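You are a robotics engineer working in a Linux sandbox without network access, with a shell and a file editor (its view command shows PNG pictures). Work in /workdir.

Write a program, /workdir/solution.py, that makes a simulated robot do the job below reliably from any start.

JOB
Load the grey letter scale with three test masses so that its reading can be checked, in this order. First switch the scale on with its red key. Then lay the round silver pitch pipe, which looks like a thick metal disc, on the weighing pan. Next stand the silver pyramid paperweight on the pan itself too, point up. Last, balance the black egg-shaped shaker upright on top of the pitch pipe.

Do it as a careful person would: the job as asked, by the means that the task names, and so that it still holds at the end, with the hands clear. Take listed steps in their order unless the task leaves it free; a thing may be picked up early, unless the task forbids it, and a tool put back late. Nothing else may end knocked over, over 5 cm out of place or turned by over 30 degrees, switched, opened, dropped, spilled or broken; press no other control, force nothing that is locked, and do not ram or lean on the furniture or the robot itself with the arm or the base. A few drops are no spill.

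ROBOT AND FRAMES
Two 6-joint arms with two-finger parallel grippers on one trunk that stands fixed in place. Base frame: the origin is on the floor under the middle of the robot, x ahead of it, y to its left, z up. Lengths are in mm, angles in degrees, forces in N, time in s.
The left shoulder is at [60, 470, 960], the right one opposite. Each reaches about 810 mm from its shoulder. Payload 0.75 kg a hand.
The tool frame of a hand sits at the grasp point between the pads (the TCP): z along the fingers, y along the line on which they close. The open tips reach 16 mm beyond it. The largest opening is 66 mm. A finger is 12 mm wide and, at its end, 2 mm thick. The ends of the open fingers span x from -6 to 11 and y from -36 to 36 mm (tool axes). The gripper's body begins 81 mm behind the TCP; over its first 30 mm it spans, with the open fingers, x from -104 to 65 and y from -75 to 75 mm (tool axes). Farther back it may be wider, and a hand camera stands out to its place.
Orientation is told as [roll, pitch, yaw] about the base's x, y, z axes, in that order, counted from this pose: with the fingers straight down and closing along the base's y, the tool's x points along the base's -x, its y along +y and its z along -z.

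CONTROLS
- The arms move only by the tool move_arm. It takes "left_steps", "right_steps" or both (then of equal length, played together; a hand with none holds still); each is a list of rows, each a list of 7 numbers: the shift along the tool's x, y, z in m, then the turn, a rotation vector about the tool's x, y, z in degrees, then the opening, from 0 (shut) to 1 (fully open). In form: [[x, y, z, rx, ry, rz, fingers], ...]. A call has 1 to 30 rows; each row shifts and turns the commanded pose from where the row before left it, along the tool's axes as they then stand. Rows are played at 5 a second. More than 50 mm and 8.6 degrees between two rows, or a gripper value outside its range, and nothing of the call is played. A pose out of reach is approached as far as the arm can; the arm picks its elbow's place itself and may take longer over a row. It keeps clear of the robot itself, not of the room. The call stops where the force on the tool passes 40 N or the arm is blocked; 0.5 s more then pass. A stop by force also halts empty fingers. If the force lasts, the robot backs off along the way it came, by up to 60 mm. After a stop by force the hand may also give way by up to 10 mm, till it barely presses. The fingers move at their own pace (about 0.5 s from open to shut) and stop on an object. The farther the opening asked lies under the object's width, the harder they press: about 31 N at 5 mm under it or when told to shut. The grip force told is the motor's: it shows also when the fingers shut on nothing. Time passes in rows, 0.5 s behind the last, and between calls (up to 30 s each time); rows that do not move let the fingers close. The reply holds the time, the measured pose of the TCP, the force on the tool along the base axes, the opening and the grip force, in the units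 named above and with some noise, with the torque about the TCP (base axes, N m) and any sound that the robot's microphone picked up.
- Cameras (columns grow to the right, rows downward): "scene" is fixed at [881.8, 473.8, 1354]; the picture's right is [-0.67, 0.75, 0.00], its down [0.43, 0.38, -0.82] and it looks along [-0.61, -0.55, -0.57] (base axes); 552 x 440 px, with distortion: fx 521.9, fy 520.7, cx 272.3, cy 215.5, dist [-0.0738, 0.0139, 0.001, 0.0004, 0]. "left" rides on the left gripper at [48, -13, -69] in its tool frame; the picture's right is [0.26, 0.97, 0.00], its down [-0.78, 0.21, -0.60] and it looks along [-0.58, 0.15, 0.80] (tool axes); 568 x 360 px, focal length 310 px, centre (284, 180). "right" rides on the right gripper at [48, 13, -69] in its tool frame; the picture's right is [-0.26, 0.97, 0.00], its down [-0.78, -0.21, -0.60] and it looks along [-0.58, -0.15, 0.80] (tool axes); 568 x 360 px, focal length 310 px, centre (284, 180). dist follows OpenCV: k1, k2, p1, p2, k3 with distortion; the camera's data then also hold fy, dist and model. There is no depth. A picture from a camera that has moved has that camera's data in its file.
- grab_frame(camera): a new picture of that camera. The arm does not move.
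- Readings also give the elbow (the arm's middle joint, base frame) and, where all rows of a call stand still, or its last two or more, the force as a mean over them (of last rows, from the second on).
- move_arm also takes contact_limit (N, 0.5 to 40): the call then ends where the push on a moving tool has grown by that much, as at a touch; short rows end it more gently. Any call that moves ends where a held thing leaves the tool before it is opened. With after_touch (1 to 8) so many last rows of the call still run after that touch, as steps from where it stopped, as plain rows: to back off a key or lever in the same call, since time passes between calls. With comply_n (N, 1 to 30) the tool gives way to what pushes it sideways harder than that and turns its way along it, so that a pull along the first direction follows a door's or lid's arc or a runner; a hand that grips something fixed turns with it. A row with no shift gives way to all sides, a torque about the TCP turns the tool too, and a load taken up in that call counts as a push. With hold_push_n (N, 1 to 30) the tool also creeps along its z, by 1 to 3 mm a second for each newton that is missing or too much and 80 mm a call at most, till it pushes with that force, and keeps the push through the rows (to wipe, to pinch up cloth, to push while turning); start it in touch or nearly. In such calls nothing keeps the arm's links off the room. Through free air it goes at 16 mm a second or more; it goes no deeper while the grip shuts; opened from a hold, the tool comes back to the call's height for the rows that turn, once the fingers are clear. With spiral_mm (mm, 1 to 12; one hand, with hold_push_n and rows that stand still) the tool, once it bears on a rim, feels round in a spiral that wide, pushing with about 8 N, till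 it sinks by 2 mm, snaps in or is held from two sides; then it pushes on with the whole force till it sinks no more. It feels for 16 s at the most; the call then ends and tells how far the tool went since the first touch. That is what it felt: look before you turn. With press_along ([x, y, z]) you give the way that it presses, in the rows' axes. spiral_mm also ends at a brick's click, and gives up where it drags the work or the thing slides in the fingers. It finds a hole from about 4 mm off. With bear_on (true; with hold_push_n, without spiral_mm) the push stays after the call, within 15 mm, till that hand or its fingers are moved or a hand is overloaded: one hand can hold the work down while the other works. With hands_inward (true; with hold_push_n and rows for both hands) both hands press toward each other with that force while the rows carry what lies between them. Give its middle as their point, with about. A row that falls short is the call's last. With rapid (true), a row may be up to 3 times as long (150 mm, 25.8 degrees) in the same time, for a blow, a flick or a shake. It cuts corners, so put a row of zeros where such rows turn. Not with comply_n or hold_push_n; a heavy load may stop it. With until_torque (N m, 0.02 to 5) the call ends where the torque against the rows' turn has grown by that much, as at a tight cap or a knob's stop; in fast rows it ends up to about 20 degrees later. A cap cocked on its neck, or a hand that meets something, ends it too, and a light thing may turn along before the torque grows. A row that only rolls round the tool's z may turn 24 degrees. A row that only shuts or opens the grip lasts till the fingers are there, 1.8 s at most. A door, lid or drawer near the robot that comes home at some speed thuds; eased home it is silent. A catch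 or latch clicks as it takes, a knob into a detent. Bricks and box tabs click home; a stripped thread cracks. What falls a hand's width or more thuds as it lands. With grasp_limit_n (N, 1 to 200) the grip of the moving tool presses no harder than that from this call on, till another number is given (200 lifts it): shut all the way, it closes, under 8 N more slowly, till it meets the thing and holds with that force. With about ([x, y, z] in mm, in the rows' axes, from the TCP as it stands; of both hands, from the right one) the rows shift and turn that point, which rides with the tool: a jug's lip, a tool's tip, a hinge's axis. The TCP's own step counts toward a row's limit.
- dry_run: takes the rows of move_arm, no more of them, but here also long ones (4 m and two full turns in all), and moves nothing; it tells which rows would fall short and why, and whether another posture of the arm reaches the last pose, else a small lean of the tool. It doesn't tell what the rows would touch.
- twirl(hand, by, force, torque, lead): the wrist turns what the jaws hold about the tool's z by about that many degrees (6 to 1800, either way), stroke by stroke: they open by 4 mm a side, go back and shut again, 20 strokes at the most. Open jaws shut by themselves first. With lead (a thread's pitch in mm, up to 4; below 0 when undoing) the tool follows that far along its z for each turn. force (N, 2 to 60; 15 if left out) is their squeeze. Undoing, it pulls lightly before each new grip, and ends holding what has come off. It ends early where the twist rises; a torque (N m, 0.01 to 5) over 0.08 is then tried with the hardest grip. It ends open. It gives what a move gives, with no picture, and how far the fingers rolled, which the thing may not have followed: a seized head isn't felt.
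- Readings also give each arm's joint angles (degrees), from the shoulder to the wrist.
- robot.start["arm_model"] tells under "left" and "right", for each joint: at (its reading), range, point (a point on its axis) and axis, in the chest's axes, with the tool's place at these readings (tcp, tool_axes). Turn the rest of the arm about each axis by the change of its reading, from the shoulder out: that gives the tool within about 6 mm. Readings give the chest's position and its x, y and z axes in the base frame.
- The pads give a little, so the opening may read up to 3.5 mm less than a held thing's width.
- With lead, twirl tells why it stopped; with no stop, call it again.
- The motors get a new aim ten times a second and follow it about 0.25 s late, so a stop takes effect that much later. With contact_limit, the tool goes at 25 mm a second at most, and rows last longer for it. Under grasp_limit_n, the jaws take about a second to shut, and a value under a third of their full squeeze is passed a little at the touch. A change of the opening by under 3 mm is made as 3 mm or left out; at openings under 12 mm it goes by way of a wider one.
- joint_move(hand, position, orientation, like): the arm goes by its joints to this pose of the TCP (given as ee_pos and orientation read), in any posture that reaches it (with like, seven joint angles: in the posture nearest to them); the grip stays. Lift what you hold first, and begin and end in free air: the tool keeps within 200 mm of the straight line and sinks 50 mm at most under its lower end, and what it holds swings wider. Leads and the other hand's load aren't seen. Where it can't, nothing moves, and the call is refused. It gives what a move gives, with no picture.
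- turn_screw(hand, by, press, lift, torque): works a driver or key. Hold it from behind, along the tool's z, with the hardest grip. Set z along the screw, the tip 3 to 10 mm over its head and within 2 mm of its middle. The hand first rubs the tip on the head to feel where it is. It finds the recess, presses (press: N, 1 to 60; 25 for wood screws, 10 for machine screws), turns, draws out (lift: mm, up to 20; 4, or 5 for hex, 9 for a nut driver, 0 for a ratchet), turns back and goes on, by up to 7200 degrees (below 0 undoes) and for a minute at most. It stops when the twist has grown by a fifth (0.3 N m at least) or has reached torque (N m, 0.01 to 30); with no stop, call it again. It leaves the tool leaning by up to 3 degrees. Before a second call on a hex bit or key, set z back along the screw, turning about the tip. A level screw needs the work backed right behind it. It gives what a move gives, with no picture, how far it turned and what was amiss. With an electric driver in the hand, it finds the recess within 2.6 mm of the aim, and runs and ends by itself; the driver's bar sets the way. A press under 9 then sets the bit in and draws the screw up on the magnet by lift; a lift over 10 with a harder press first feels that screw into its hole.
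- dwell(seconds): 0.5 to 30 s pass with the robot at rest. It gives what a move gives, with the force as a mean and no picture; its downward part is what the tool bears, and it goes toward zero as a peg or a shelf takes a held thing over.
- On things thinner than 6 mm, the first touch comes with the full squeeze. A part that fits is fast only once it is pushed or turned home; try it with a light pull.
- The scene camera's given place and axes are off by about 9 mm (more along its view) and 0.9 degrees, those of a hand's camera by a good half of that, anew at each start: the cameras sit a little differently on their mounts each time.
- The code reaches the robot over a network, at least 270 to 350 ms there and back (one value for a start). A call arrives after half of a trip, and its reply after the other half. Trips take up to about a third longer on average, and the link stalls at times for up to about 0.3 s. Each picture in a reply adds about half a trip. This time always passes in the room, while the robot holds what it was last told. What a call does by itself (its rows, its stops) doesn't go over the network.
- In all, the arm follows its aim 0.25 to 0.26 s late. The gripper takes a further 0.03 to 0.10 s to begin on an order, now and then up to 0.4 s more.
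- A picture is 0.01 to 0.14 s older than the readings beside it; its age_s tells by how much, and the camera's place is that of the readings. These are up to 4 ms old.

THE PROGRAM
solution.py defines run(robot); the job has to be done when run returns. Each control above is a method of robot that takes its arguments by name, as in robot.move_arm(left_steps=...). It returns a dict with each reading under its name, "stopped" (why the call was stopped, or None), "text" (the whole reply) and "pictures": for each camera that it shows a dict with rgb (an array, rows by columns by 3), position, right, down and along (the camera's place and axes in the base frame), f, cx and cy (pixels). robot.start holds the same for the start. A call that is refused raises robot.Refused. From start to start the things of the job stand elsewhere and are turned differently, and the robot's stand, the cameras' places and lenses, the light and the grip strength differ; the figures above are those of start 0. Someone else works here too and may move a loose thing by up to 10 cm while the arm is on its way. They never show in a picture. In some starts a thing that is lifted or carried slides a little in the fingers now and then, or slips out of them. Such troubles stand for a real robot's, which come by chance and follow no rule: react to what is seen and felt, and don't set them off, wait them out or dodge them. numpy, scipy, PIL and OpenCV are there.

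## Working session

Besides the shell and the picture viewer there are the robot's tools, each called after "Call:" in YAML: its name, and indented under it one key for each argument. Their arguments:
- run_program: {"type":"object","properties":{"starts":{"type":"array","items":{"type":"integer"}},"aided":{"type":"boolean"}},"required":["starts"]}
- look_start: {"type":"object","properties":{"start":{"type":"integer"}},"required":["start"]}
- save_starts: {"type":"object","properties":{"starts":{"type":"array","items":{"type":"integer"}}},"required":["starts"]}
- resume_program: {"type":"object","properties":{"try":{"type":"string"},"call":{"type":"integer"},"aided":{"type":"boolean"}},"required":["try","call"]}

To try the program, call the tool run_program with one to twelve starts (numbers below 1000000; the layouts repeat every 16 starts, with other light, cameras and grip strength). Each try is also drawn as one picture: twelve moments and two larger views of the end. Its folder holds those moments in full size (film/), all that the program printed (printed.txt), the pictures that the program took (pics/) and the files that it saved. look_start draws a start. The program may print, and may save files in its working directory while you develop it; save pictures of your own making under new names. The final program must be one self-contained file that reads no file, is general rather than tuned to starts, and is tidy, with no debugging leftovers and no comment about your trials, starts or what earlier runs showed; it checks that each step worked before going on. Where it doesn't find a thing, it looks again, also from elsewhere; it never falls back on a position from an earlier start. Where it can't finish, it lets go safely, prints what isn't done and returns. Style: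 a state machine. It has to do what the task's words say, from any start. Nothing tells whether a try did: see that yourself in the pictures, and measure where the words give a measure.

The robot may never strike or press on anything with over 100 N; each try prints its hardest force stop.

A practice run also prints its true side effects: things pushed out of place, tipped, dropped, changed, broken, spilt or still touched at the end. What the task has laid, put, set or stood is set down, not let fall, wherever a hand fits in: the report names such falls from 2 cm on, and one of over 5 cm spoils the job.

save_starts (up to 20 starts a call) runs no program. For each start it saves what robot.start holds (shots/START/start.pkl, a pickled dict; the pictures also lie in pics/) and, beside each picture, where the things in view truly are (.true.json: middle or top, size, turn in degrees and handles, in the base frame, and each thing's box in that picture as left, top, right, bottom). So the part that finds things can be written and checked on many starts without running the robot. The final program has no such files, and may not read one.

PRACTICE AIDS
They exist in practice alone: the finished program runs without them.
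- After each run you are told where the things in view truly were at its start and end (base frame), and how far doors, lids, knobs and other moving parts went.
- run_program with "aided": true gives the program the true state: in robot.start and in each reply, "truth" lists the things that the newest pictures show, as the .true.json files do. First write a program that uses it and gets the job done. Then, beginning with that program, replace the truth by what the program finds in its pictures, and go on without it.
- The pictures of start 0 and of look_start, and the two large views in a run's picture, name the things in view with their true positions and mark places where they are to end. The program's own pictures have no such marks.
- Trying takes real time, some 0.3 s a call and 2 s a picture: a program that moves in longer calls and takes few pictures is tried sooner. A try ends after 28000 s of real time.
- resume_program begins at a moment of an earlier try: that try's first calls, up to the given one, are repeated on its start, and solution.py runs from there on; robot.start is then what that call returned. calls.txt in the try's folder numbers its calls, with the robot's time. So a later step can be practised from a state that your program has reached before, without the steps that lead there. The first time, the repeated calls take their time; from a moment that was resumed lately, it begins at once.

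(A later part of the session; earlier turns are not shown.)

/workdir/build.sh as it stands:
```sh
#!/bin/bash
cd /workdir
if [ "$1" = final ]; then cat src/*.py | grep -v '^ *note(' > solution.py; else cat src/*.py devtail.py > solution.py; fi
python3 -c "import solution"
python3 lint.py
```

```bash
cd /workdir && cat src/d_arm.py
```

```text
# ---------------------------------------------------------------------------- the arm

class Trouble(Exception):
    """A step did not work."""


class DeadEnd(Trouble):
    """A step did not work, and trying it again is unlikely to help."""


def hand_axes(yaw, tilt):
    """Fingers that close level and lean by tilt from straight down toward the heading yaw."""
    return turn((0, 0, yaw)) @ turn((0, -tilt, 0)) @ FINGERS_DOWN


class Arm:
    """One arm, moved by true poses: it allows for its joints' offsets, sag and friction."""
    JOINTS = [0, 1, 3, 4, 5, 6]
    SHOULDER, ELBOW, WRIST = 1, 2, 4
    # How far a joint's command has to lead it: always, and on top of that the way it moves.
    SAG = np.array([0, -1.15, -0.25, 0, -0.05, 0])
    FRICTION = np.array([0.2, 0.95, 0.45, 0.18, 0.35, 0.3])
    OFFSET_SPREAD = (0.8, 0.6, 0.8, 3, 2, 3, 1.5, 1.5, 1.5)

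    def __init__(self, robot, side):
        self.robot, self.side = robot, side
        model = robot.start["arm_model"][side]
        chest = frame(np.array(robot.start["chest axes"]).T, robot.start["chest position"])
        self.home = np.array(model["at"])[self.JOINTS]
        self.pivots = apply(chest, np.array(model["point"])[self.JOINTS])
        self.axes = unit(np.array(model["axis"])[self.JOINTS] @ chest[:3, :3].T)
        tool_axes = Rotation.from_matrix(chest[:3, :3] @ np.array(model["tool_axes"]).T)
        self.home_pose = frame(tool_axes.as_matrix(), apply(chest, model["tcp"]))
        self.shoulder, elbow, wrist = self.pivots[[self.SHOULDER, self.ELBOW, self.WRIST]]
        self.span = length(elbow - self.shoulder) + length(wrist - elbow)
        self.wrist = apply(inverse(self.home_pose), wrist)
        self.offsets = np.zeros(9)  # of the six joints and of the tool
        self.sag, self.friction = self.SAG.copy(), self.FRICTION.copy()
        self.drift = np.zeros(6)  # the way each joint moved last, from -1 to 1
        self.command, self.anchored = None, False
        self.opening = 1.0
        self.read(robot.start)
        self.told_mount = inverse(self.read_pose) @ camera_pose(robot.start["pictures"][side])
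        self.mount = self.told_mount

    def chain(self, joints):
        """The tool's pose at these joint angles, and its Jacobian per degree."""
        link, axes, pivots = np.eye(4), [], []
        for axis, pivot, angle in zip(self.axes, self.pivots, joints - self.home):
            axes.append(link[:3, :3] @ axis)
            pivots.append(apply(link, pivot))
            rotation = turn(axis * angle)
            link = link @ frame(rotation, pivot - rotation @ pivot)
        pose = link @ self.home_pose
        return pose, np.c_[np.radians(np.cross(axes, pose[:3, 3] - pivots)), axes].T

    def solve(self, pose, joints):
        for attempt in range(60):
            now, jacobian = self.chain(joints)
            miss = np.r_[pose[:3, 3] - now[:3, 3], turn_vector(pose[:3, :3] @ now[:3, :3].T)]
            if length(miss) < (1e-3 if attempt < 30 else 0.5):
                return joints
            step = np.linalg.solve(jacobian.T @ jacobian + 1e-4 * np.eye(6), jacobian.T @ miss)
            joints = joints + step * min(1, 10 / np.abs(step).max())
        raise Trouble("a pose is out of reach")

    def true_pose(self, joints, offsets):
        return self.chain(joints + offsets[:6])[0] @ frame(origin=offsets[6:9])

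    def joints_for(self, pose, near):
        bare = pose @ frame(origin=-self.offsets[6:])
        return self.solve(bare, near + self.offsets[:6]) - self.offsets[:6]

    @property
    def pose(self):
        return self.true_pose(self.joints, self.offsets)

    @property
    def tips(self):
        return apply(self.pose, TIPS)

    @property
    def yaw(self):
        return heading(self.pose[:3, 1]) - 90

    def spare_reach(self, pose):
        return self.span - length(apply(pose, self.wrist) - self.shoulder)

    def wrist_bend(self, pose):
        """About how far the wrist is from straight, where its joints would swing wildly."""
        wrist = apply(pose, self.wrist) - self.shoulder
        across = unit(np.cross(UP, wrist))
        droop = np.degrees(np.arccos(min(length(wrist) / self.span, 1)))
        down = np.cross(turn(droop * across) @ unit(wrist), pose[:3, 2]) @ across
        return np.degrees(np.hypot(max(down, 0), pose[:3, 2] @ across) + min(down, 0) / 2)

    def within_reach(self, pose, spare=38):
        """The pose, leaning outward about its finger tips as far as the reach demands."""
        tips = apply(pose, TIPS)
        outward = turn(np.cross(unit((tips - self.shoulder) * FLAT), UP))
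        while self.spare_reach(pose) < spare and lean(pose) > 115:
            pose = frame(outward, tips - outward @ tips) @ pose
        return pose

    def read(self, reply):
        angles = Rotation.from_euler("xyz", reply[f"{self.side}_orientation"], degrees=True)
        self.read_pose = frame(angles.as_matrix() @ FINGERS_DOWN, reply[f"{self.side}_ee_pos"])
        self.joints = np.array(reply[f"{self.side}_joint angles"])[self.JOINTS]
        if self.spare_reach(self.read_pose) > 3:  # the pose is told more finely than the joints
            self.joints = self.solve(self.read_pose, self.joints)
        self.gap = reply[f"{self.side}_finger_gap"]
        self.push = reply.get(f"{self.side}_mean force", reply[f"{self.side}_force"])[2]
        self.elbow = np.array(reply[f"{self.side}_elbow"])
        self.clicked = "click" in str(reply.get("heard"))

    def anchor(self):
        """Command a known pose, for rows only count from the pose that was last commanded."""
        pose = shifted(self.read_pose, 15 * UP)
        angles = Rotation.from_matrix(pose[:3, :3] @ FINGERS_DOWN).as_euler("xyz", degrees=True)
        try:
            self.read(self.robot.joint_move(hand=self.side, position=pose[:3, 3].tolist(),
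                                            orientation=angles.tolist()))
            self.command = pose
        except self.robot.Refused:
            self.command = self.chain(self.joints + self.sag)[0]
        self.drift, self.anchored = np.zeros(6), True

    def play(self, commands, rest=2):
        """Send commanded poses as rows, then stand still for some rows."""
        rows = []
        for command in commands:
            step = inverse(self.command) @ command
            spin = turn_vector(step[:3, :3])
            count = int(max(length(step[:3, 3]) / 48, length(spin) / 8)) + 1
            rows += [[*(turn(-spin * i / count) @ step[:3, 3] / count / 1000).tolist(),
                      *(spin / count).tolist(), self.opening] for i in range(count)]
            self.command = command
        rows += [[0.0] * 6 + [self.opening]] * rest
        for first in range(0, len(rows), 30):
            reply = self.robot.move_arm(**{f"{self.side}_steps": rows[first:first + 30]})
            self.read(reply)
            if reply["stopped"]:
                self.command, self.anchored = self.read_pose, False
                note("STOP", reply["stopped"][:90])
                if "left the tool" in reply["stopped"]:
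                    raise Trouble("the load slipped")
                raise DeadEnd("the arm was stopped on its way")

    def move(self, *waypoints, speed=150):
        """Go through true poses on straight lines at a speed in mm/s."""
        commands, joints, last = [], self.joints, self.pose
        drift = self.drift
        for waypoint in waypoints:
            step = inverse(last) @ waypoint
            way = max(length(step[:3, 3]), 3 * length(turn_vector(step[:3, :3])))
            count = int(5 * way / speed) + 1
            for i in range(count):
                pose = self.within_reach(between(last, waypoint, (i + 1) / count), 8)
                before, joints = joints, self.joints_for(pose, joints)
                drift = np.clip(drift + 20 * (joints - before), -1, 1)
                commands.append(self.chain(joints + self.sag + self.friction * drift)[0])
            last = waypoint
        self.drift = drift
        self.play(commands)

    def settle(self, *waypoints, speed=150, within=4.0):
        """Move through free air, and learn the shoulder's sag and friction from the miss."""
        goal = waypoints[-1]
        for _ in range(3):
            self.move(*waypoints, speed=speed)
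            miss = self.pose[:3, 3] - goal[:3, 3]
            lag = np.degrees(miss[2] / length((goal[:3, 3] - self.shoulder) * FLAT))
            lag, way = np.clip(lag, -0.8, 0.8), self.drift[self.SHOULDER]
            if abs(way) == 1:
                self.sag[self.SHOULDER] = np.clip(self.sag[self.SHOULDER] + 0.55 * lag, -2.8, 0)
                self.friction[self.SHOULDER] = np.clip(
                    self.friction[self.SHOULDER] + 0.3 * lag * way, 0.2, 1.8)
            if length(miss) <= within:
                return
            waypoints, speed = (goal,), 60

    def sink(self, depth):
        """Command the hand lower and return how far it really went."""
        before = self.tips[2]
        self.play([shifted(self.command, -depth * UP * share) for share in (0.5, 1)])
        return before - self.tips[2]

    def lower(self, level, beyond):
        """Lower the tips in steps to a level and beyond; tells whether something bore the hand."""
        held_back, free_push = 0.0, self.push
        while self.tips[2] > level - beyond:
            held_back = max(held_back + 2.1 - self.sink(2.5), 0)
            note("sunk %.1f/%.1f/%.0f" % (self.tips[2] - level, held_back, self.push))
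            free_push = free_push if held_back else self.push
            doubt = ramp(self.tips[2] - level, 2, 8)  # above the level it may be mere friction
            if held_back > 3 + 12 * doubt or self.push - max(free_push, 0) > 6 + 12 * doubt:
                self.play([shifted(self.command, held_back * UP)], rest=0)
                return True
        return False

    def press(self, level):
        """Press down on a key whose top is at a level, till it clicks or goes no farther."""
        for _ in range(24):
            self.sink(2.0)
            note("key %.1f/%.0f" % (self.tips[2] - level, self.push))
            if self.clicked or self.push > 30 or self.tips[2] < level - 9:
                return

    def fit_offsets(self, sights, scale):
        """Find the offsets and the scale's pose that explain all sights of the scale."""
        def scale_at(x):
            return nudged(scale, np.r_[x[9:12], 0, 0, x[12]])

        def misfits(x):
            points = apply(scale_at(x), SCALE.all_edges.points)
            return np.concatenate([
                view.misfit(points, marks, self.true_pose(joints, x) @ self.mount) / 3
                for view, joints, marks in sights])

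        x = np.r_[self.offsets, np.zeros(4)]
        for tolerance in (100, 3, 0.7):
            x = robust_fit(misfits, x, (*self.OFFSET_SPREAD, 50, 50, 50, 10), tolerance)
        self.offsets = x[:9]
        for view, joints, _ in sights:
            view.pose = self.true_pose(joints, x) @ self.mount
        return scale_at(x), np.abs(misfits(x)).mean()

    def grip(self, opening):
        self.opening = opening
        self.play([], rest=4)

    def picture(self):
        return self.robot.grab_frame(camera=self.side)["pictures"][self.side]

    def view(self, picture=None):
        view = View(picture or self.picture(), self.pose @ self.mount)
        view.hide_fingers(self.mount, self.gap)
        return view

    def looking_at(self, point, distance, lowest, least_tilt=0, roll=0):
        """A pose, not under a height, from which a point shows just ahead of the finger tips."""
        sight = unit(TIPS + (3, 0, 0) - self.mount[:3, 3])
        for tilt in range(least_tilt, 61):
            for farther in np.arange(distance, distance + 300, 10):
                origin = point
                for _ in range(3):
                    axes = hand_axes(heading(origin - self.shoulder), tilt) @ turn((0, 0, roll))
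                    origin = point - axes @ (self.mount[:3, 3] + farther * sight)
                if origin[2] >= lowest:
                    break
            pose = frame(axes, origin)
            outward = unit((point - self.shoulder) * FLAT)
            outreach = ((apply(pose, [self.wrist, TIPS]) - self.shoulder) @ outward).min()
            if origin[2] >= lowest and self.spare_reach(pose) > 38 and outreach > 170:
                return pose
        raise Trouble("the hand cannot look there")
```

```bash
cd /workdir && cat src/e_plan.py; cat hack5.py
```

```text
# ---------------------------------------------------------------------------- what stands where

def distance_from(shape, pose, points):
    """About how far each point is from a shape."""
    own = apply(inverse(pose), points)
    if shape is SCALE:
        boxes = (((0, 0, -17), (85, 69, 17)), ((0, -94, -20), (85, 26, 13)))
        beyond = np.array([np.abs(own - middle) - half for middle, half in boxes])
        return (length(np.maximum(beyond, 0)) + np.minimum(beyond.max(-1), 0)).min(0)
    levels = np.linspace(0, shape.height, 10)
    radii = np.interp(levels, shape.profile[:, 1], shape.profile[:, 0])
    aside = np.maximum(length(own[:, :2])[:, None] - radii, 0)
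    return np.hypot(aside, own[:, 2:] - levels).min(1)


class World:
    """Where the scale and the masses were last seen, kept up to date from pictures."""
    SURE, LIKELY = 0.7, 0.55  # scores of a match

    def __init__(self, scale, shoulder):
        self.places, self.shoulder = {SCALE: scale}, shoulder
        self.unsteady = set()  # the masses that may have fallen over
        self.empty = {shape: [] for shape in MASSES}  # where a closer look did not show it

    @property
    def scale(self):
        return self.places[SCALE]

    @property
    def desk(self):
        return self.scale[2, 3] - SCALE.height

    def without(self, *shapes):
        return {shape: pose for shape, pose in self.places.items() if shape not in shapes}

    def safe_height(self):
        tops = [pose[2, 3] + shape.height for shape, pose in self.without(SCALE).items()]
        return max(tops + [self.desk + PAPERWEIGHT.height]) + 45

    def over_pan(self, points, margin):
        own = apply(inverse(self.scale), points)
        return (np.abs(own[..., :2]) <= SCALE.half_pan - margin).all(-1)

    def ground_under(self, shape, foot):
        """The point on the desk, the pan or the pipe that a mass would come down on."""
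        if shape is SHAKER and PIPE in self.places:
            top = apply(self.places[PIPE], PIPE.height * UP)
            if length((foot - top) * FLAT) < PIPE.radius:
                return np.r_[foot[:2], top[2]]
        return np.r_[foot[:2], self.scale[2, 3] if self.over_pan(foot, 0) else self.desk]

    def bears(self, shape, foot):
        """Whether a foot is down on level ground."""
        level = self.over_pan(foot, 15) or distance_from(SCALE, self.scale, foot[None])[0] > 25
        return level and foot[2] < self.ground_under(shape, foot)[2] + 6

    def in_place(self, shape):
        """Whether a mass stands upright where the job wants it."""
        if shape not in self.places or has_fallen(self.places[shape]):
            return False
        foot = self.places[shape][:3, 3]
        if shape is SHAKER:
            return (self.in_place(PIPE)
                    and length(foot - apply(self.places[PIPE], PIPE.height * UP)) < 10)
        return abs(foot[2] - self.scale[2, 3]) < 8 and self.over_pan(foot, shape.radius)

    def search(self, shape, view, around, radius):
        """The best match for a mass near a point: on the desk, on the pan or on the pipe."""
        lookalike = self.places.get({PIPE: PAPERWEIGHT, PAPERWEIGHT: PIPE}.get(shape))

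        def near(points, point, distance):
            return length((points - point) * FLAT) < distance

        def vacant(points):
            return 1 if lookalike is None else ~near(points, lookalike[:3, 3], 40)

        def may_rest(points, axis):  # metal things tip only over the scale's edge
            gap = distance_from(SCALE, self.scale, points + 5 * UP)
            if shape is SHAKER or axis[2] == 1:
                return gap > 15
            if axis[2] < 0:
                return (gap > 10) & (gap < 100)
            beyond = distance_from(SCALE, self.scale, points + 5 * UP + unit(axis * FLAT))
            propped = (abs(gap - 20) < 12) & (beyond - gap > 0.8)
            return propped & (unit(view.eye - points) @ axis > 0.2)

        def on_desk(points, axis):
            weights = may_rest(points, axis) * near(points, self.shoulder, 830) * vacant(points)
            refuted = np.any([near(points, point, 20) for point in self.empty[shape]], 0)
            wood = ramp(view.wood_around(points), 0.05, 0.25) if weights.any() else 0
            return weights * (1 - 0.2 * refuted) * (0.8 + 0.2 * wood)

        def on_pan(points, axis):  # metal shows faintly on the pan, but nothing else lies there
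            weight = 1.0 if shape is SHAKER else 1.2 * (axis[2] == 1)
            return self.over_pan(points, 8) * vacant(points) * weight

        levels = [(self.desk, on_desk), (self.scale[2, 3], on_pan)]
        if shape is SHAKER and PIPE in self.places:
            top = apply(self.places[PIPE], PIPE.height * UP)
            levels.append((top[2], lambda points, axis: 1.1 * near(points, top, 28)))

        def scan(stances, within):
            return better(*(view.find_mass(shape, stances, np.r_[around[:2], z], within, plausible)
                            for z, plausible in levels))

        found = scan(shape.stances, radius)
        if shape in self.unsteady and found.score < 0.8:
            fallen = scan(shape.fallen, radius + 30)
            note("fallen", found.score, fallen.score, lean(fallen.pose))
            if 0.85 * fallen.score > found.score:  # with so many poses to try, a match comes easier
                return fallen
        return found

    def look_for(self, shape, view):
        """Whether a picture shows a mass at its last place or near it; follows it if so."""
        last = self.places[shape]
        found = self.search(shape, view, last[:3, 3], 15)
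        if has_fallen(last) and found.score < self.SURE:
            found = better(found, view.refine(shape, last, LYING, 5))
        note("look", "S" if view.distortion.any() else "H", shape.name, found.score, (found.pose[:3, 3] - last[:3, 3]).round().astype(int))
        if found.score < self.SURE:
            other = self.search(shape, view, last[:3, 3], 140)
            note("else", other.score, other.pose[:3, 3] - last[:3, 3])
            if other.score >= max(self.SURE, found.score + 0.15):
                found = other
        if found.score < self.LIKELY:
            return False
        if has_moved(found.pose, last, 8) or view.pixels_per_mm(last[:3, 3]) > 1.3:
            self.places[shape] = found.pose
        return True

    def follow_scale(self, view, least=20):
        """Whether a picture shows that the scale was moved; follows it and its load if so."""
        found = view.locate_scale([self.scale[2, 3]], leeway(5, 5, 0, 0, 0, 3), self.scale)
        shift = found.pose @ inverse(self.scale)
        corners = apply(self.scale, SCALE.pan)
        if found.score < self.SURE or length(apply(shift, corners) - corners).max() < least:
            return False
        note("SCALE MOVED", found.score, length(apply(shift, corners) - corners).max())
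        for shape in [SCALE] + [mass for mass in MASSES if self.in_place(mass)]:
            self.places[shape] = shift @ self.places[shape]
        return True

    def observe(self, view, but=None):
        """Look for all that ought to be in a picture, and return the masses that it shows."""
        self.follow_scale(view)
        covered = PIPE if but is not SHAKER and self.in_place(SHAKER) else None
        return {shape for shape, pose in self.without(SCALE, but, covered).items()
                if view.share_in_sight(shape.edges(pose, view.eye).points) > 0.7
                and self.look_for(shape, view)}


# ---------------------------------------------------------------------------- planning

Grasp = namedtuple("Grasp", "cost yaw tilt roll", defaults=[0])
HOVER = 13.0  # how high a mass is carried over what it has to clear


def hand_balls(mount):
    """The open hand and its camera as balls (x, y, z, radius) in the tool frame."""
    finger = [(4, 35, 12, 5), (-2, 38, 0, 5), (9, 38, 0, 5), (-8, 43, -20, 9), (10, 43, -20, 9),
              (-15, 50, -45, 13), (12, 50, -45, 13), (-20, 57, -70, 16), (12, 57, -70, 16)]
    body = [(x, y, -97, 16) for x in (-25, 0, 25) for y in (12, 36, 60)]
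    body += [(-88, 10, -97, 16), (-58, 10, -97, 16), (8, 15, -130, 22), (8, 10, -170, 22)]
    half = np.array(finger + body, float)
    return np.vstack([half, half * (1, -1, 1, 1), np.r_[mount[:3, 3], 18]])


def mass_balls(shape):
    levels = np.arange(4, shape.height, 14)
    radii = np.interp(levels, shape.profile[:, 1], shape.profile[:, 0])
    middles = np.vstack([ring(r - 4, z, 12) for r, z in zip(radii, levels)])
    return np.c_[middles, np.full(len(middles), 4)]


def sole(shape, place):
    """The point under the foot of a mass that is level with its lowest part."""
    return np.r_[place[:2, 3], apply(place, mass_balls(shape)[:, :3])[:, 2].min() - 4]


def crowding(room):
    """The cost of passing something this closely."""
    return 0.1 * np.maximum(18 - room, 0) ** 2 + 4 * np.maximum(6 - room, 0) ** 2


def stretching(spare):
    """The cost of so little spare reach: in a straight arm, friction passes for a great force."""
    return 0.02 * np.maximum(45 - spare, 0) ** 2 + 0.5 * np.maximum(32 - spare, 0) ** 2


def crowding_of(balls, poses, obstacles):
    """The cost of having these balls at each of the poses."""
    points = np.vstack([apply(pose, balls[:, :3]) for pose in poses])
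    rooms = [distance_from(shape, pose, points).reshape(len(poses), -1) - balls[:, 3]
             for shape, pose in obstacles.items()]
    return sum((crowding(room.min(1)) for room in rooms), np.zeros(len(poses)))


def grasp_pose(shape, place, yaw, tilt, roll=0):
    """The hand round the waist of a mass; roll turns it about the mass's axis."""
    slant = 0 if has_fallen(place) else np.radians(tilt)
    depth = (shape.bite - 5 * abs(np.sin(slant))) / np.cos(slant)
    axes = turn(roll * place[:3, 2]) @ hand_axes(yaw, tilt)
    return frame(axes, apply(place, shape.waist * UP) - axes @ (TIPS - depth * UP))


def drawn_back(pose, rise):
    """The pose drawn back along its fingers till it is higher by rise."""
    return shifted(pose, pose[:3, 2] * rise / pose[2, 2])


def standing_off(pose):
    """A pose clear of what is between the fingers at this one, with that in the camera's view."""
    return shifted(drawn_back(pose, 85), 25 * unit(pose[:3, 0] * FLAT))


class Planner:
    """Chooses grasps, places on the pan and ways, by reach and by room round the hand."""
    TILTS = range(0, 52, 3)

    def __init__(self, arm, world):
        self.arm, self.world = arm, world
        self.hand = hand_balls(arm.told_mount)

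    def pose_cost(self, pose, rise, obstacles):
        spare = self.arm.spare_reach(shifted(pose, rise * UP))
        twist = wrap(heading(-pose[:3, 0]) - heading(pose[:3, 3] - self.arm.shoulder))
        heel = apply(pose, (-104, 0, -81))[2] - self.world.desk
        if spare < 11 or abs(twist) > 125 or lean(pose) < 127 or heel < 8:
            return np.inf
        poses = [drawn_back(pose, back) for back in (0, 25, 50, 80)]
        return (stretching(spare) + 0.08 * abs(twist)
                + 0.1 * max(25 - self.arm.wrist_bend(pose), 0) ** 2
                + crowding_of(self.hand, poses, obstacles).max())

    def grasps(self, shape, place, rise, obstacles, step=15):
        """All grasps of a mass at a place that are within reach."""
        outward = heading(place[:3, 3] - self.arm.shoulder)
        grasps = [Grasp(self.pose_cost(grasp_pose(shape, place, yaw, tilt), rise, obstacles)
                        + 0.5 * tilt, yaw, tilt)
                  for tilt in self.TILTS for yaw in outward + np.arange(-90, 91, step)]
        return [grasp for grasp in grasps if grasp.cost < np.inf]

    def obstacles(self, shape, foot):
        """What the hand has to keep clear of where a mass stands on a point."""
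        return self.world.without(shape, SCALE if self.world.over_pan(foot, 0) else None)

    def transfers(self, shape, goal):
        """The grasps whose tilt serves both to pick a mass up and to set it on a goal."""
        place = self.world.places[shape]
        if has_fallen(place):
            return self.rightings(shape, goal)
        picks = self.grasps(shape, place, max(goal[2] - place[2, 3], 0) + HOVER,
                            self.obstacles(shape, place[:3, 3]), step=5)
        at_goal = self.grasps(shape, standing(goal), HOVER, self.obstacles(shape, goal))
        least = {grasp.tilt: grasp.cost for grasp in sorted(at_goal, reverse=True)}

        def off_flats(yaw):
            return abs(wrap(yaw - heading(place[:3, 0]) - 15, 30)) * (shape is PAPERWEIGHT)

        return [pick._replace(cost=pick.cost + least[pick.tilt] + off_flats(pick.yaw))
                for pick in picks if pick.tilt in least]

    def rightings(self, shape, goal):
        """The grasps across a fallen mass from which the hand can tilt it up onto a goal."""
        place, grasps = self.world.places[shape], []
        obstacles = self.obstacles(shape, place[:3, 3])
        yaws = heading(place[:3, 2]) + np.array([0, 180])
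        for yaw, tilt, roll in grid(yaws, range(-51, 70, 6), range(-48, 49, 12)):
            pose = grasp_pose(shape, place, yaw, tilt, roll)
            lowest = apply(pose, TIPS + grid([0], (-36, 36), [0]))[:, 2].min()
            cost = self.pose_cost(pose, SCALE.height + HOVER, obstacles)
            if cost < np.inf and lowest > self.world.desk + 2:
                cost += self.landing(shape, inverse(pose) @ place, goal, yaw)[0]
                grasps.append(Grasp(cost + 0.3 * abs(tilt) + abs(roll), yaw, tilt, roll))
        return [grasp for grasp in grasps if grasp.cost < np.inf]

    def pan_spots(self, pipe_stays):
        """Spots on the pan, in the scale's frame, for the pipe and the paperweight."""
        world = self.world
        spots = grid((-42, 42), (-22, 0, 22), [0])
        pipe_spots = spots
        if pipe_stays:
            pipe_spots = [apply(inverse(world.scale), world.places[PIPE][:3, 3]) * FLAT]
            spots = np.vstack([spots, grid((-50, 50), (-30, 0, 30), [0])])

        def cost(pair):
            pipe, weight = (standing(apply(world.scale, spot)) for spot in pair)
            total = (crowding(apart(pipe, weight) - 66)
                     + crowding(SCALE.half_pan - np.abs(pair[1][:2]) - 30).sum())
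            for shape, goal, obstacles in ((PIPE, pipe, {}), (PAPERWEIGHT, weight, {PIPE: pipe}),
                                           (SHAKER, shifted(pipe, PIPE.height * UP),
                                            {PAPERWEIGHT: weight})):
                grasps = self.grasps(shape, goal, HOVER, obstacles)
                total += min(grasps).cost if grasps else np.inf
                total += 0.15 * apart(world.places.get(shape, goal), goal)
            return total

        best = min(((a, b) for a in pipe_spots for b in spots if a[0] * b[0] <= 0), key=cost)
        return dict(zip((PIPE, PAPERWEIGHT), best))

    def landing(self, shape, held, goal, yaw_now):
        """The cost and the hand's pose that have a held mass as upright as can be on a goal.

        A fallen mass that cannot be righted at one go is laid on the desk so that it can be next.
        """
        own, obstacles = inverse(held), self.obstacles(shape, goal)
        level = standing((0, 0, 0), 90 - heading(own[:3, 1])) @ own
        outward, last = heading(goal - self.arm.shoulder), self.world.places[shape]
        slants = [0, 2, 4, 7, 10, 14, 18, -4, -10, -18]
        if has_fallen(last):
            steep = [25, 35, 42, 48] + [lean(last)] * bool(goal[2] == self.world.desk)
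            slants += steep + [-slant for slant in steep]
        options = [(np.inf, None)]
        for slant in slants:
            place = frame(turn((0, -slant, 0)))
            place = shifted(place, -sole(shape, place))
            for change in range(-170, 171, 10):
                twist = wrap(yaw_now - outward) + change
                if abs(twist) <= 105 and lean(place @ level) >= 127:
                    pose = standing(goal, outward + twist) @ place @ level
                    pointing = abs(wrap(twist + 180 * (slant > 0)))
                    cost = (self.pose_cost(pose, HOVER, obstacles) + 0.03 * abs(change)
                            + 4 * abs(slant) + 2 * abs(pointing - 110) * (abs(slant) > 50))
                    options.append((cost, pose))
        return min(options, key=lambda option: option[0])

    def way(self, shape, held, end):
        """Short stages that carry a mass, low and round what stands about, to above an end pose."""
        world, start = self.world, self.arm.pose
        balls = mass_balls(shape)
        balls[:, :3] = apply(held, balls[:, :3])
        first, last = (sole(shape, pose @ held)[2] for pose in (start, end))
        if apart(start @ held, end @ held) < 12 and length(start[:3, 0] - end[:3, 0]) < 0.4:
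            return [shifted(end, HOVER * UP)]
        level = max(world.scale[2, 3] + HOVER, min(first + HOVER, world.scale[2, 3] + 30))
        if shape is SHAKER and apart(start @ held, end @ held) < 30:  # it has room to turn
            level = max(first, last) + HOVER
        start, high_end = shifted(start, (level - first) * UP), shifted(end, HOVER * UP)
        keys = apply(world.scale, SCALE.key + (14, 0, 0))
        known = [*apply(world.scale, rectangle(-85, 85, -120, 68, 0)),
                 *(pose[:3, 3] for pose in world.places.values())]
        desk = cv2.convexHull(np.float32(known)[:, :2].copy())

        def stages(corners, spacing):
            poses = [start]
            for a, b in zip(corners, corners[1:]):
                count = int(length(b[:3, 3] - a[:3, 3]) / spacing) + 1
                poses += [between(a, b, (i + 1) / count) for i in range(count)]
            return [shifted(pose, max(high_end[2, 3] - pose[2, 3], 0) * UP
                            * ramp(apart(pose, end), 125, 100)) for pose in poses]

        def cost(corners):
            poses = stages(corners, 12)
            spare = min(self.arm.spare_reach(pose) for pose in poses)
            feet = np.array([apply(pose, held[:3, 3]) for pose in poses])
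            inside = min(cv2.pointPolygonTest(desk, tuple(foot[:2]), True) for foot in feet)
            tight = crowding_of(np.vstack([self.hand, balls]), poses, world.without(SCALE, shape))
            return (0.15 * length(np.diff(feet, axis=0) * (1, 1, 3)).sum() + stretching(spare)
                    + 3 * tight.max() + 2 * tight.mean() + 0.02 * min(inside, 0) ** 2
                    + 0.4 * max(55 - length((feet - keys) * FLAT).min(), 0))

        low_end = shifted(end, (level - last) * UP)
        aside = np.cross(UP, unit((end[:3, 3] - start[:3, 3]) * FLAT))
        ways = [[start, low_end]]
        ways += [[start, shifted(between(start, low_end, share), aside * offset), low_end]
                 for share in (0.1, 0.3, 0.5, 0.7, 0.9) for offset in range(-120, 121, 15)]
        ways += [[start, shifted(start, rise * UP), shifted(low_end, rise * UP), low_end]
                 for rise in (25, 50, 85)]
        way = stages(min(ways, key=cost), 40)
        return way + [high_end] * bool(way[-1][2, 3] > high_end[2, 3] + 3)



import random as _rnd
_TODO=[PIPE,PAPERWEIGHT]
_NM={PIPE:'pitch pipe',PAPERWEIGHT:'pyramid paperweight',SHAKER:'tall hand shaker'}
_carry=Job.carry
def carry(self):
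    arm,world=self.arm,self.world
    if self.mass not in _TODO:
        t=_TRUTH[_NM[self.mass]]; note('TRUE',t['tilt'],t['centre'],'retreats',self.retreats); return _carry(self)
    _rnd.seed(int(world.scale[0,3]*1000)+len(_TODO)); d=_rnd.uniform(3,24)
    end=self.planner.landing(self.mass,self.held,self.goal(),arm.yaw)[1]
    way=self.planner.way(self.mass,self.held,end); arm.settle(way[0],speed=60); done=[]
    for a,b in zip(way,way[1:]):
        for s in np.linspace(0,1,30):
            p=between(a,b,s); f=apply(inverse(world.scale),(p@self.held)[:3,3])
            if length(np.maximum(np.abs(f[:2])-SCALE.half_pan,0))<d: break
        else: done.append(b); continue
        break
    arm.settle(*done,p,speed=60); _TODO.remove(self.mass); arm.grip(1.0); arm.grip(0.0); note('DROPPED',self.mass.name,d)
    raise Trouble('injected')
Job.carry=carry
Job.switch_on=lambda self:(setattr(self,'switched_on',True),self.choose)[1]
Job.display_lit=lambda self:True
```

```bash
cd /workdir && export OMP_NUM_THREADS=1 && ./build.sh && cat hack5.py >> solution.py && python3 -c "import solution" && echo ok
```

```text
name trouble 1222
name trouble 1221
unused set()
long [] lines 1635
ok
```

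Call:
run_program:
  starts: [9,11,2]
  aided: true

```text
start 9: the program ran to its end; ended at 1044 s after 273 calls; force stops 0; side effects: crystal award tipped; picture: runs/024_start9/film.png
truly, at the start (base frame, mm): letter scale power key middle [392.0, 140.0, 824.0], slid to -0.0 (shut 0.0, open 3.0); pitch pipe middle [326.0, 46.0, 808.0], turned 58.0 degrees; letter scale weighing pan top [487.0, 105.0, 833.0], turned -130.0 degrees; pyramid paperweight middle [522.0, 252.0, 836.0], turned 26.0 degrees; tall hand shaker middle [439.0, 323.0, 834.0], turned -88.0 degrees; letter scale tare key middle [374.0, 118.0, 824.0], slid to -0.0 (shut 0.0, open 3.0); letter scale pan middle [487.0, 105.0, 831.0], slid to -0.0 (shut -1.0, open 6.0); certificate middle [612.0, 340.0, 801.0], its own corners [[581.0, 464.0, 800.0], [484.0, 352.0, 801.0], [644.0, 215.0, 801.0], [740.0, 328.0, 801.0]], 100% lying open; letter scale middle [468.0, 121.0, 811.0], turned -130.0 degrees; internet router pairing key middle [627.0, -26.0, 834.0], slid to -0.0 (shut 0.0, open 3.0); outgoing letter middle [697.0, 503.0, 803.0], turned 142.0 degrees; letter scale cord middle [612.0, -136.0, 817.0]; internet router power switch middle [653.0, -47.0, 837.0], turned to 24.0 degrees (shut 0.0, open 24.0); paper shredder start key middle [220.0, -258.0, 682.0], slid to -0.0 (shut 0.0, open 3.0)
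truly, at the end (base frame, mm): letter scale power key middle [392.0, 140.0, 824.0], slid to -0.0 (shut 0.0, open 3.0); pitch pipe middle [447.0, 86.0, 841.0], turned 167.0 degrees; letter scale weighing pan top [487.0, 106.0, 833.0], turned -130.0 degrees; pyramid paperweight middle [579.0, 314.0, 817.0], turned 132.0 degrees; tall hand shaker middle [439.0, 323.0, 834.0], turned -88.0 degrees; letter scale tare key middle [374.0, 119.0, 824.0], slid to -0.0 (shut 0.0, open 3.0); paper shredder power switch middle [175.0, -311.0, 685.0], turned to -0.0 degrees (shut 0.0, open 24.0); paper shredder start key middle [220.0, -258.0, 682.0], slid to -0.0 (shut 0.0, open 3.0); letter scale middle [468.0, 122.0, 811.0], turned -130.0 degrees; certificate middle [611.0, 341.0, 801.0], its own corners [[582.0, 466.0, 800.0], [484.0, 355.0, 801.0], [641.0, 216.0, 801.0], [739.0, 327.0, 801.0]], 100% lying open; letter scale pan middle [487.0, 106.0, 831.0], slid to 0.2 (shut -1.0, open 6.0)
truly, parts that move: letter scale power key slides from 0 (shut) to 3 (open) mm: -0 at the start, -0 to -0 on the way, -0 at the end; letter scale tare key slides from 0 (shut) to 3 (open) mm: -0 at the start, -0 to -0 on the way, -0 at the end; letter scale pan slides from -1 (shut) to 6 (open) mm: -0 at the start, -0 to 2 on the way, 0.2 at the end; internet router pairing key slides from 0 (shut) to 3 (open) mm: -0 at the start, -0 to -0 on the way, -0 at the end; internet router power switch turns from 0 (shut) to 24 (open) degrees: 24 at the start, 24 to 24 on the way, 24 at the end; paper shredder start key slides from 0 (shut) to 3 (open) mm: -0 at the start, -0 to -0 on the way, -0 at the end; paper shredder power switch turns from 0 (shut) to 24 (open) degrees: -0 at the start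, -0 to -0 on the way, -0 at the end; internet router right aerial turns from 0 (shut) to 80 (open) degrees: 0 at the start, 0 to 0 on the way, 0 at the end
Setback: injected
Setback: the load slipped
Setback: injected
Setback: the load slipped
Setback: the paperweight is not to be seen where it was
Setback: the paperweight is not to be seen where it was
Setback: the paperweight is not to be seen where it was
Setback: the paperweight is not to be seen where it was
Setback: the paperweight is not to be seen where it was
Setback: the paperweight is not to be seen where it was
Setback: the paperweight is not to be seen where it was
Not done: the paperweight is not on the pan; the shaker is not on the pitch pipe; the last look has not confirmed the load

start 11: the program ran to its end; ended at 461 s after 246 calls; force stops 0; side effects: none; picture: runs/024_start11/film.png
truly, at the start (base frame, mm): letter scale power key middle [375.0, -210.0, 818.0], slid to -0.0 (shut 0.0, open 3.0); pitch pipe middle [274.0, -284.0, 802.0], turned -1.0 degrees; letter scale weighing pan top [407.0, -307.0, 827.0], turned 178.0 degrees; pyramid paperweight middle [569.0, -406.0, 830.0], turned 102.0 degrees; tall hand shaker middle [558.0, -219.0, 828.0], turned 69.0 degrees; internet router pairing key middle [390.0, -498.0, 828.0], slid to -0.0 (shut 0.0, open 3.0); internet router power switch middle [389.0, -532.0, 831.0], turned to 24.0 degrees (shut 0.0, open 24.0); internet router right aerial middle [371.0, -605.0, 876.0], turned to 0.0 degrees (shut 0.0, open 80.0); letter scale pan middle [407.0, -307.0, 825.0], slid to -0.0 (shut -1.0, open 6.0); letter scale tare key middle [347.0, -209.0, 818.0], slid to -0.0 (shut 0.0, open 3.0); letter scale cord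 middle [294.0, -554.0, 810.0]; internet router middle [458.0, -544.0, 810.0], turned 178.0 degrees; letter scale middle [407.0, -282.0, 805.0], turned 178.0 degrees; letter scale plug middle [273.0, -682.0, 924.0], turned 178.0 degrees; internet router left aerial middle [541.0, -611.0, 876.0], turned to 0.0 degrees (shut 0.0, open 80.0); internet router cord middle [545.0, -659.0, 815.0]
truly, at the end (base frame, mm): letter scale power key middle [376.0, -209.0, 818.0], slid to -0.0 (shut 0.0, open 3.0); pitch pipe middle [367.0, -281.0, 834.0], turned 47.0 degrees; letter scale weighing pan top [408.0, -305.0, 826.0], turned 178.0 degrees; pyramid paperweight middle [448.0, -283.0, 862.0], turned 141.0 degrees; tall hand shaker middle [370.0, -281.0, 876.0], turned 70.0 degrees; internet router right aerial middle [371.0, -605.0, 876.0], turned to 0.0 degrees (shut 0.0, open 80.0); letter scale plug middle [273.0, -682.0, 924.0], turned 178.0 degrees; internet router pairing key middle [390.0, -498.0, 828.0], slid to -0.0 (shut 0.0, open 3.0); internet router power switch middle [389.0, -532.0, 831.0], turned to 24.0 degrees (shut 0.0, open 24.0); letter scale cord middle [294.0, -553.0, 810.0]; letter scale pan middle [408.0, -305.0, 824.0], slid to 0.8 (shut -1.0, open 6.0); internet router middle [458.0, -544.0, 810.0], turned 178.0 degrees; letter scale middle [409.0, -280.0, 805.0], turned 178.0 degrees; internet router left aerial middle [541.0, -611.0, 876.0], turned to 0.0 degrees (shut 0.0, open 80.0); letter scale tare key middle [348.0, -208.0, 818.0], slid to -0.0 (shut 0.0, open 3.0); book middle [457.0, -539.0, 1497.0], turned 178.0 degrees
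truly, parts that move: letter scale power key slides from 0 (shut) to 3 (open) mm: -0 at the start, -0 to -0 on the way, -0 at the end; internet router pairing key slides from 0 (shut) to 3 (open) mm: -0 at the start, -0 to -0 on the way, -0 at the end; internet router power switch turns from 0 (shut) to 24 (open) degrees: 24 at the start, 24 to 24 on the way, 24 at the end; internet router right aerial turns from 0 (shut) to 80 (open) degrees: 0 at the start, 0 to 0 on the way, 0 at the end; letter scale pan slides from -1 (shut) to 6 (open) mm: -0 at the start, -0 to 4 on the way, 0.8 at the end; letter scale tare key slides from 0 (shut) to 3 (open) mm: -0 at the start, -0 to -0 on the way, -0 at the end; internet router left aerial turns from 0 (shut) to 80 (open) degrees: 0 at the start, 0 to 0 on the way, 0 at the end; counter right top drawer slides from 0 (shut) to 360 (open) mm: 0 at the start, 0 to 0 on the way, 0 at the end
Setback: injected
Setback: injected
Setback: nothing bore the paperweight where it was to stand
Setback: the paperweight is not where it was
Setback: the paperweight is not to be seen where it was
The scale is on and loaded.

start 2: the program ran to its end; ended at 1054 s after 254 calls; force stops 0; side effects: crystal award tipped; crystal award was dropped, not set down; pyramid paperweight was let fall 6 cm into its place; picture: runs/024_start2/film.png
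truly, at the start (base frame, mm): letter scale power key middle [400.0, 130.0, 822.0], slid to -0.0 (shut 0.0, open 3.0); pitch pipe middle [350.0, 20.0, 806.0], turned 36.0 degrees; letter scale weighing pan top [496.0, 97.0, 831.0], turned -129.0 degrees; pyramid paperweight middle [584.0, 194.0, 834.0], turned -48.0 degrees; tall hand shaker middle [395.0, 268.0, 832.0], turned 170.0 degrees; letter scale tare key middle [382.0, 108.0, 822.0], slid to -0.0 (shut 0.0, open 3.0); letter scale pan middle [496.0, 97.0, 829.0], slid to -0.0 (shut -1.0, open 6.0); letter scale middle [476.0, 113.0, 809.0], turned -129.0 degrees; internet router pairing key middle [638.0, -32.0, 832.0], slid to -0.0 (shut 0.0, open 3.0); letter scale cord middle [625.0, -142.0, 815.0]; internet router power switch middle [664.0, -53.0, 835.0], turned to 24.0 degrees (shut 0.0, open 24.0); internet router right aerial middle [712.0, -111.0, 880.0], turned to 0.0 degrees (shut 0.0, open 80.0); certificate middle [617.0, 334.0, 799.0], its own corners [[583.0, 458.0, 798.0], [489.0, 344.0, 799.0], [651.0, 210.0, 799.0], [745.0, 324.0, 799.0]], 100% lying open; internet router middle [716.0, -5.0, 814.0], turned -129.0 degrees; paper shredder start key middle [235.0, -271.0, 680.0], slid to -0.0 (shut 0.0, open 3.0); letter scale plug middle [715.0, -236.0, 928.0], turned -129.0 degrees
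truly, at the end (base frame, mm): letter scale power key middle [400.0, 130.0, 822.0], slid to -0.0 (shut 0.0, open 3.0); pitch pipe middle [454.0, 79.0, 839.0], turned 155.0 degrees; letter scale weighing pan top [496.0, 97.0, 831.0], turned -129.0 degrees; pyramid paperweight middle [592.0, 243.0, 815.0], turned -25.0 degrees; tall hand shaker middle [395.0, 268.0, 832.0], turned 170.0 degrees; letter scale tare key middle [382.0, 108.0, 822.0], slid to -0.0 (shut 0.0, open 3.0); work room light switch middle [597.0, -398.0, 1159.0], turned to 24.0 degrees (shut 0.0, open 24.0); paper shredder power switch middle [191.0, -325.0, 683.0], turned to -0.0 degrees (shut 0.0, open 24.0); paper shredder start key middle [235.0, -271.0, 680.0], slid to -0.0 (shut 0.0, open 3.0); letter scale middle [476.0, 113.0, 809.0], turned -129.0 degrees; letter scale pan middle [496.0, 97.0, 829.0], slid to 0.2 (shut -1.0, open 6.0)
truly, parts that move: letter scale power key slides from 0 (shut) to 3 (open) mm: -0 at the start, -0 to -0 on the way, -0 at the end; letter scale tare key slides from 0 (shut) to 3 (open) mm: -0 at the start, -0 to -0 on the way, -0 at the end; letter scale pan slides from -1 (shut) to 6 (open) mm: -0 at the start, -0 to 3 on the way, 0.2 at the end; internet router pairing key slides from 0 (shut) to 3 (open) mm: -0 at the start, -0 to -0 on the way, -0 at the end; internet router power switch turns from 0 (shut) to 24 (open) degrees: 24 at the start, 24 to 24 on the way, 24 at the end; internet router right aerial turns from 0 (shut) to 80 (open) degrees: 0 at the start, 0 to 0 on the way, 0 at the end; paper shredder start key slides from 0 (shut) to 3 (open) mm: -0 at the start, -0 to -0 on the way, -0 at the end; paper shredder feed lid turns from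 0 (shut) to 95 (open) degrees: -0 at the start, -0 to -0 on the way, -0 at the end
Setback: injected
Setback: injected
Setback: the paperweight is not to be seen where it was
Setback: the paperweight is not to be seen where it was
Setback: the paperweight is not to be seen where it was
Setback: the paperweight is not to be seen where it was
Setback: the paperweight is not to be seen where it was
Setback: the paperweight is not to be seen where it was
Setback: the paperweight is not to be seen where it was
Setback: the paperweight is not to be seen where it was
Not done: the paperweight is not on the pan; the shaker is not on the pitch pipe; the last look has not confirmed the load
```

```bash
cd /workdir && cat n.sh; ./n.sh 024_start2 'sunk|key|scale ' | cut -c1-6000 | head -c 9000
```

```text
#!/bin/bash
# compact notes: n.sh run [grep -v pattern]
cat /workdir/runs/$1/notes.txt | grep -v -E "${2:-^$}" | sed -E 's/^\[[0-9]*\] (sunk|key) / /; s/^\[[0-9]*\] (look|scale|else|off|hold|grasp|down|grip)/\1/; s/pitch pipe/pipe/; s/paperweight/pyr/; s/STATE /#/' | tr '\n' ';' | sed 's/  */ /g; s/\[ /[/g'; echo
[1] #make_room;[5] #find_scale;[6] #calibrate;[16] calib [-0. 0.7 -0.3 -2.2 -2.5 -0.4 -0.9 -0.9 1.1] 0.16 [-2.8 -1.3 5.5];[16] #survey;[18] pipe 0.94 [365.9 23.7 793.2];[18] shaker 0.83 [404.6 271.6 793.2];[18] pyr 0.81 [595.3 200.6 793. ];[18] #choose;[18] #<lambda>;[18] #choose;[18] #approach;grasp pipe [4 -56 0 0];look S shaker 0.80 [0 0 0];look S pyr 0.80 [0 0 0];look H pipe 0.98 [-2 0 -1];grasp pipe [3 -56 0 0];[21] #take;look H pipe 0.95 [0 0 0];off 0.28;down [-0.8 0. -0.7];grip 58.70 0.91 [-1.6 -0.7 0.5];[29] #carry;[35] DROPPED pipe 23.04;[35] PRINT Setback: injected;[35] #recover;[35] BIG SLIDE 0.00 15.32;[39] fallen 0.46 0.51 36.98;look H pipe 0.46 [-14 -14 0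];else 0.97 [-16.7 -14.3 -0.3];[40] #choose;[40] #approach;grasp pipe [7 -113 0 0];look S shaker 0.82 [0 0 0];look S pyr 0.81 [0 0 0];look H pipe 0.95 [-1 1 0];grasp pipe [8 -113 0 0];[43] #take;look H pipe 0.86 [-1 0 0];off 1.22;look H pipe 0.88 [0 0 0];off 0.96;down [-0.1 0.2 -0.9];grip 58.60 0.86 [-0.1 0.5 0.6];[53] #carry;[53] TRUE 0 [375.0, 31.0, 806.0] retreats 0;hold 58.60 0.90 0.90 0.0 [127 -56 10];hold 58.60 0.84 0.84 0.0 [98 -45 12];hold 58.60 0.81 0.81 0.0 [69 -33 13];hold 58.60 0.69 0.69 0.1 [42 -22 13];[61] #set_down;look S shaker 0.83 [0 0 0];look S pyr 0.81 [0 0 0];[68] placed [0.7 0.2 -3.3];look H pipe 0.86 [1 0 0];[72] #choose;[72] #approach;grasp pyr [38 -92 27 0];look S pipe 0.85 [1 -1 0];look H pyr 0.93 [1 -3 1];grasp pyr [41 -92 27 0];[75] #take;look H pyr 0.88 [0 1 0];off 0.91;look H pyr 0.86 [-1 1 1];off 2.31;look H pyr 0.93 [0 0 0];off 1.01;down [2.3 -1. -0.3];grip 53.60 0.88 [2.3 -0.3 0.9];[88] #carry;[93] DROPPED pyr 19.19;[93] PRINT Setback: injected;[93] #recover;[93] BIG SLIDE 0.00 70.51;[97] fallen 0.21 0.60 46.01;look H pyr 0.60 [-24 17 20];[97] fallen 0.35 0.60 46.01;else 0.60 [-23.7 17. 19.7];[98] #choose;[98] #approach;grasp pyr [280 -24 9 -36];look S pipe 0.82 [1 -1 0];look H pipe 0.89 [3 -6 0];[101] fallen 0.19 0.46 106.97;look H pyr 0.46 [40 24 9];[101] fallen 0.42 0.56 109.79;else 0.56 [39.3 22.6 8.1];[101] PRINT Setback: the pyr is not to be seen where it was;[101] #recover;[102] #choose;[102] #seek;[104] fallen 0.57 0.54 112.44;[104] seek 0.57 [330. -24.8 793.2];[106] fallen 0.53 0.43 104.86;[106] seek 0.53 [754.8 90.9 793.2];[108] fallen 0.37 0.77 111.34;[108] seek 0.77 [442.4 255.2 821.7];[108] #choose;[108] #approach;grasp pyr [781 73 45 12];look S pipe 0.94 [-1 5 1];look S shaker 0.79 [0 0 0];look H shaker 0.93 [1 -1 2];[112] fallen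 0.22 0.52 112.49;look H pyr 0.52 [-40 6 4];[112] fallen 0.47 0.51 114.12;else 0.47 [86.9 85. -28.4];[112] PRINT Setback: the pyr is not to be seen where it was;[112] #recover;[113] #choose;[113] #seek;[115] fallen 0.62 0.68 107.80;[115] seek 0.62 [335.1 -27.8 793.2];[117] fallen 0.55 0.46 112.11;[117] seek 0.55 [754.3 90.9 793.2];[119] fallen 0.38 0.61 112.75;[119] seek 0.61 [395.7 266.4 822.2];[121] fallen 0.50 0.68 111.48;[121] seek 0.68 [657.7 12.1 822.9];[123] fallen 0.49 0.64 110.81;[123] seek 0.64 [584. 220. 825.8];[125] fallen 0.45 0.49 110.58;[125] seek 0.45 [753.3 89.5 793.4];[127] fallen 0.41 0.65 107.67;[127] seek 0.65 [399.3 167.1 822.7];[129] fallen 0.46 0.86 113.24;[129] seek 0.86 [353.3 233.7 822.1];[129] #choose;[129] #approach;grasp pyr [196 243 27 12];look S pipe 0.81 [-2 5 1];[132] fallen 0.20 0.39 112.60;look H pyr 0.39 [25 41 1];[132] fallen 0.23 0.51 115.12;else 0.51 [48.8 28.5 -0.6];[132] PRINT Setback: the pyr is not to be seen where it was;[132] #recover;[133] #choose;[133] #seek;[135] fallen 0.61 0.52 110.47;[135] seek 0.61 [335.1 -28.3 793.1];[137] fallen 0.55 0.45 109.02;[137] seek 0.55 [754.7 91.6 793.1];[139] fallen 0.37 0.61 114.08;[139] seek 0.61 [395.8 266.8 822.2];[141] fallen 0.50 0.64 109.37;[141] seek 0.64 [660. 12.8 822.9];[143] fallen 0.46 0.60 112.62;[143] seek 0.60 [584.9 222.2 822.9];[147] fallen 0.48 0.53 109.08;[147] seek 0.48 [753.1 89.6 793.4];[149] fallen 0.37 0.63 110.94;[149] seek 0.63 [398.7 191.1 821.9];[151] fallen 0.41 0.57 110.97;[151] seek 0.57 [607.9 254.5 823.4];[153] fallen 0.50 0.41 111.34;[153] seek 0.50 [430.5 95.1 826. ];[155] fallen 0.52 0.44 108.09;[155] seek 0.52 [434.4 86.7 826.3];[157] fallen 0.22 0.50 116.91;look H pyr 0.50 [33 34 -3];[157] fallen 0.43 0.48 110.17;else 0.43 [88.7 76.6 -29.6];[157] PRINT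 Setback: the pyr is not to be seen where it was;[157] #recover;[158] #choose;[158] #seek;[160] fallen 0.59 0.63 108.58;[160] seek 0.59 [329.5 -27.5 793.2];[162] fallen 0.50 0.45 110.42;[162] seek 0.50 [754.9 91. 793.2];[164] fallen 0.37 0.60 113.08;[164] seek 0.60 [396.3 262. 822.4];[166] fallen 0.53 0.58 112.42;[166] seek 0.53 [656.3 -29.1 793.1];[168] fallen 0.50 0.64 109.94;[168] seek 0.64 [587.5 221.9 821.9];[172] fallen 0.48 0.48 111.34;[172] seek 0.48 [753.8 89.9 793.4];[174] fallen 0.39 0.59 110.22;[174] seek 0.59 [399.1 191.8 821.6];[176] fallen 0.39 0.55 109.37;[176] seek 0.55 [606.9 256.1 822.9];[178] fallen 0.49 0.42 113.03;[178] seek 0.49 [428.1 96. 826.2];[180] fallen 0.48 0.48 109.17;[180] seek 0.48 [433.5 87. 826.1];[182] fallen 0.33 0.52 110.52;look H pyr 0.52 [-4 0 7];[182] fallen 0.35 0.52 110.52;else 0.52 [-4.3 -0.1 7.4];[182] PRINT Setback: the pyr is not to be seen where it was;[182] #recover;[183] #choose;[183] #seek;[185] fallen 0.60 0.53 116.64;[185] seek 0.60 [335.8 -27. 793.2];[187] fallen 0.53 0.48 105.06;[187] seek 0.53 [755.2 91.4 793.2];[189] fallen 0.31 0.68 113.84;[189] seek 0.68 [396.3 263.1 822.1];[191] fallen 0.51 0.58 107.32;[191] seek 0.51 [656.3 -29.6 793.3];[193] fallen 0.47 0.54 113.78;[193] seek 0.47 [663.3 267.9 793.2];[195] fallen 0.46 0.66 114.39;[195] seek 0.66 [642.6 -17.4 822.8];[197] fallen 0.38 0.56 110.75;[197] seek 0.56 [386.7 175.1 822. ];[199] fallen 0.42 0.67 114.17;[199] seek 0.67 [308.6 195.9 822.5];[201] fallen 0.50 0.41 111.77;[201] seek 0.50 [429.6 95.3 826.1];[203] fallen 0.49 0.42 111.82;[203] seek 0.49 [432.8 89.3 826.1];[205] fallen 0.32 0.35 115.81;look H pyr 0.32 [5 18 -28];[205] fallen 0.35 0.35 115.81;else 0.35 [106.1 -7
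```

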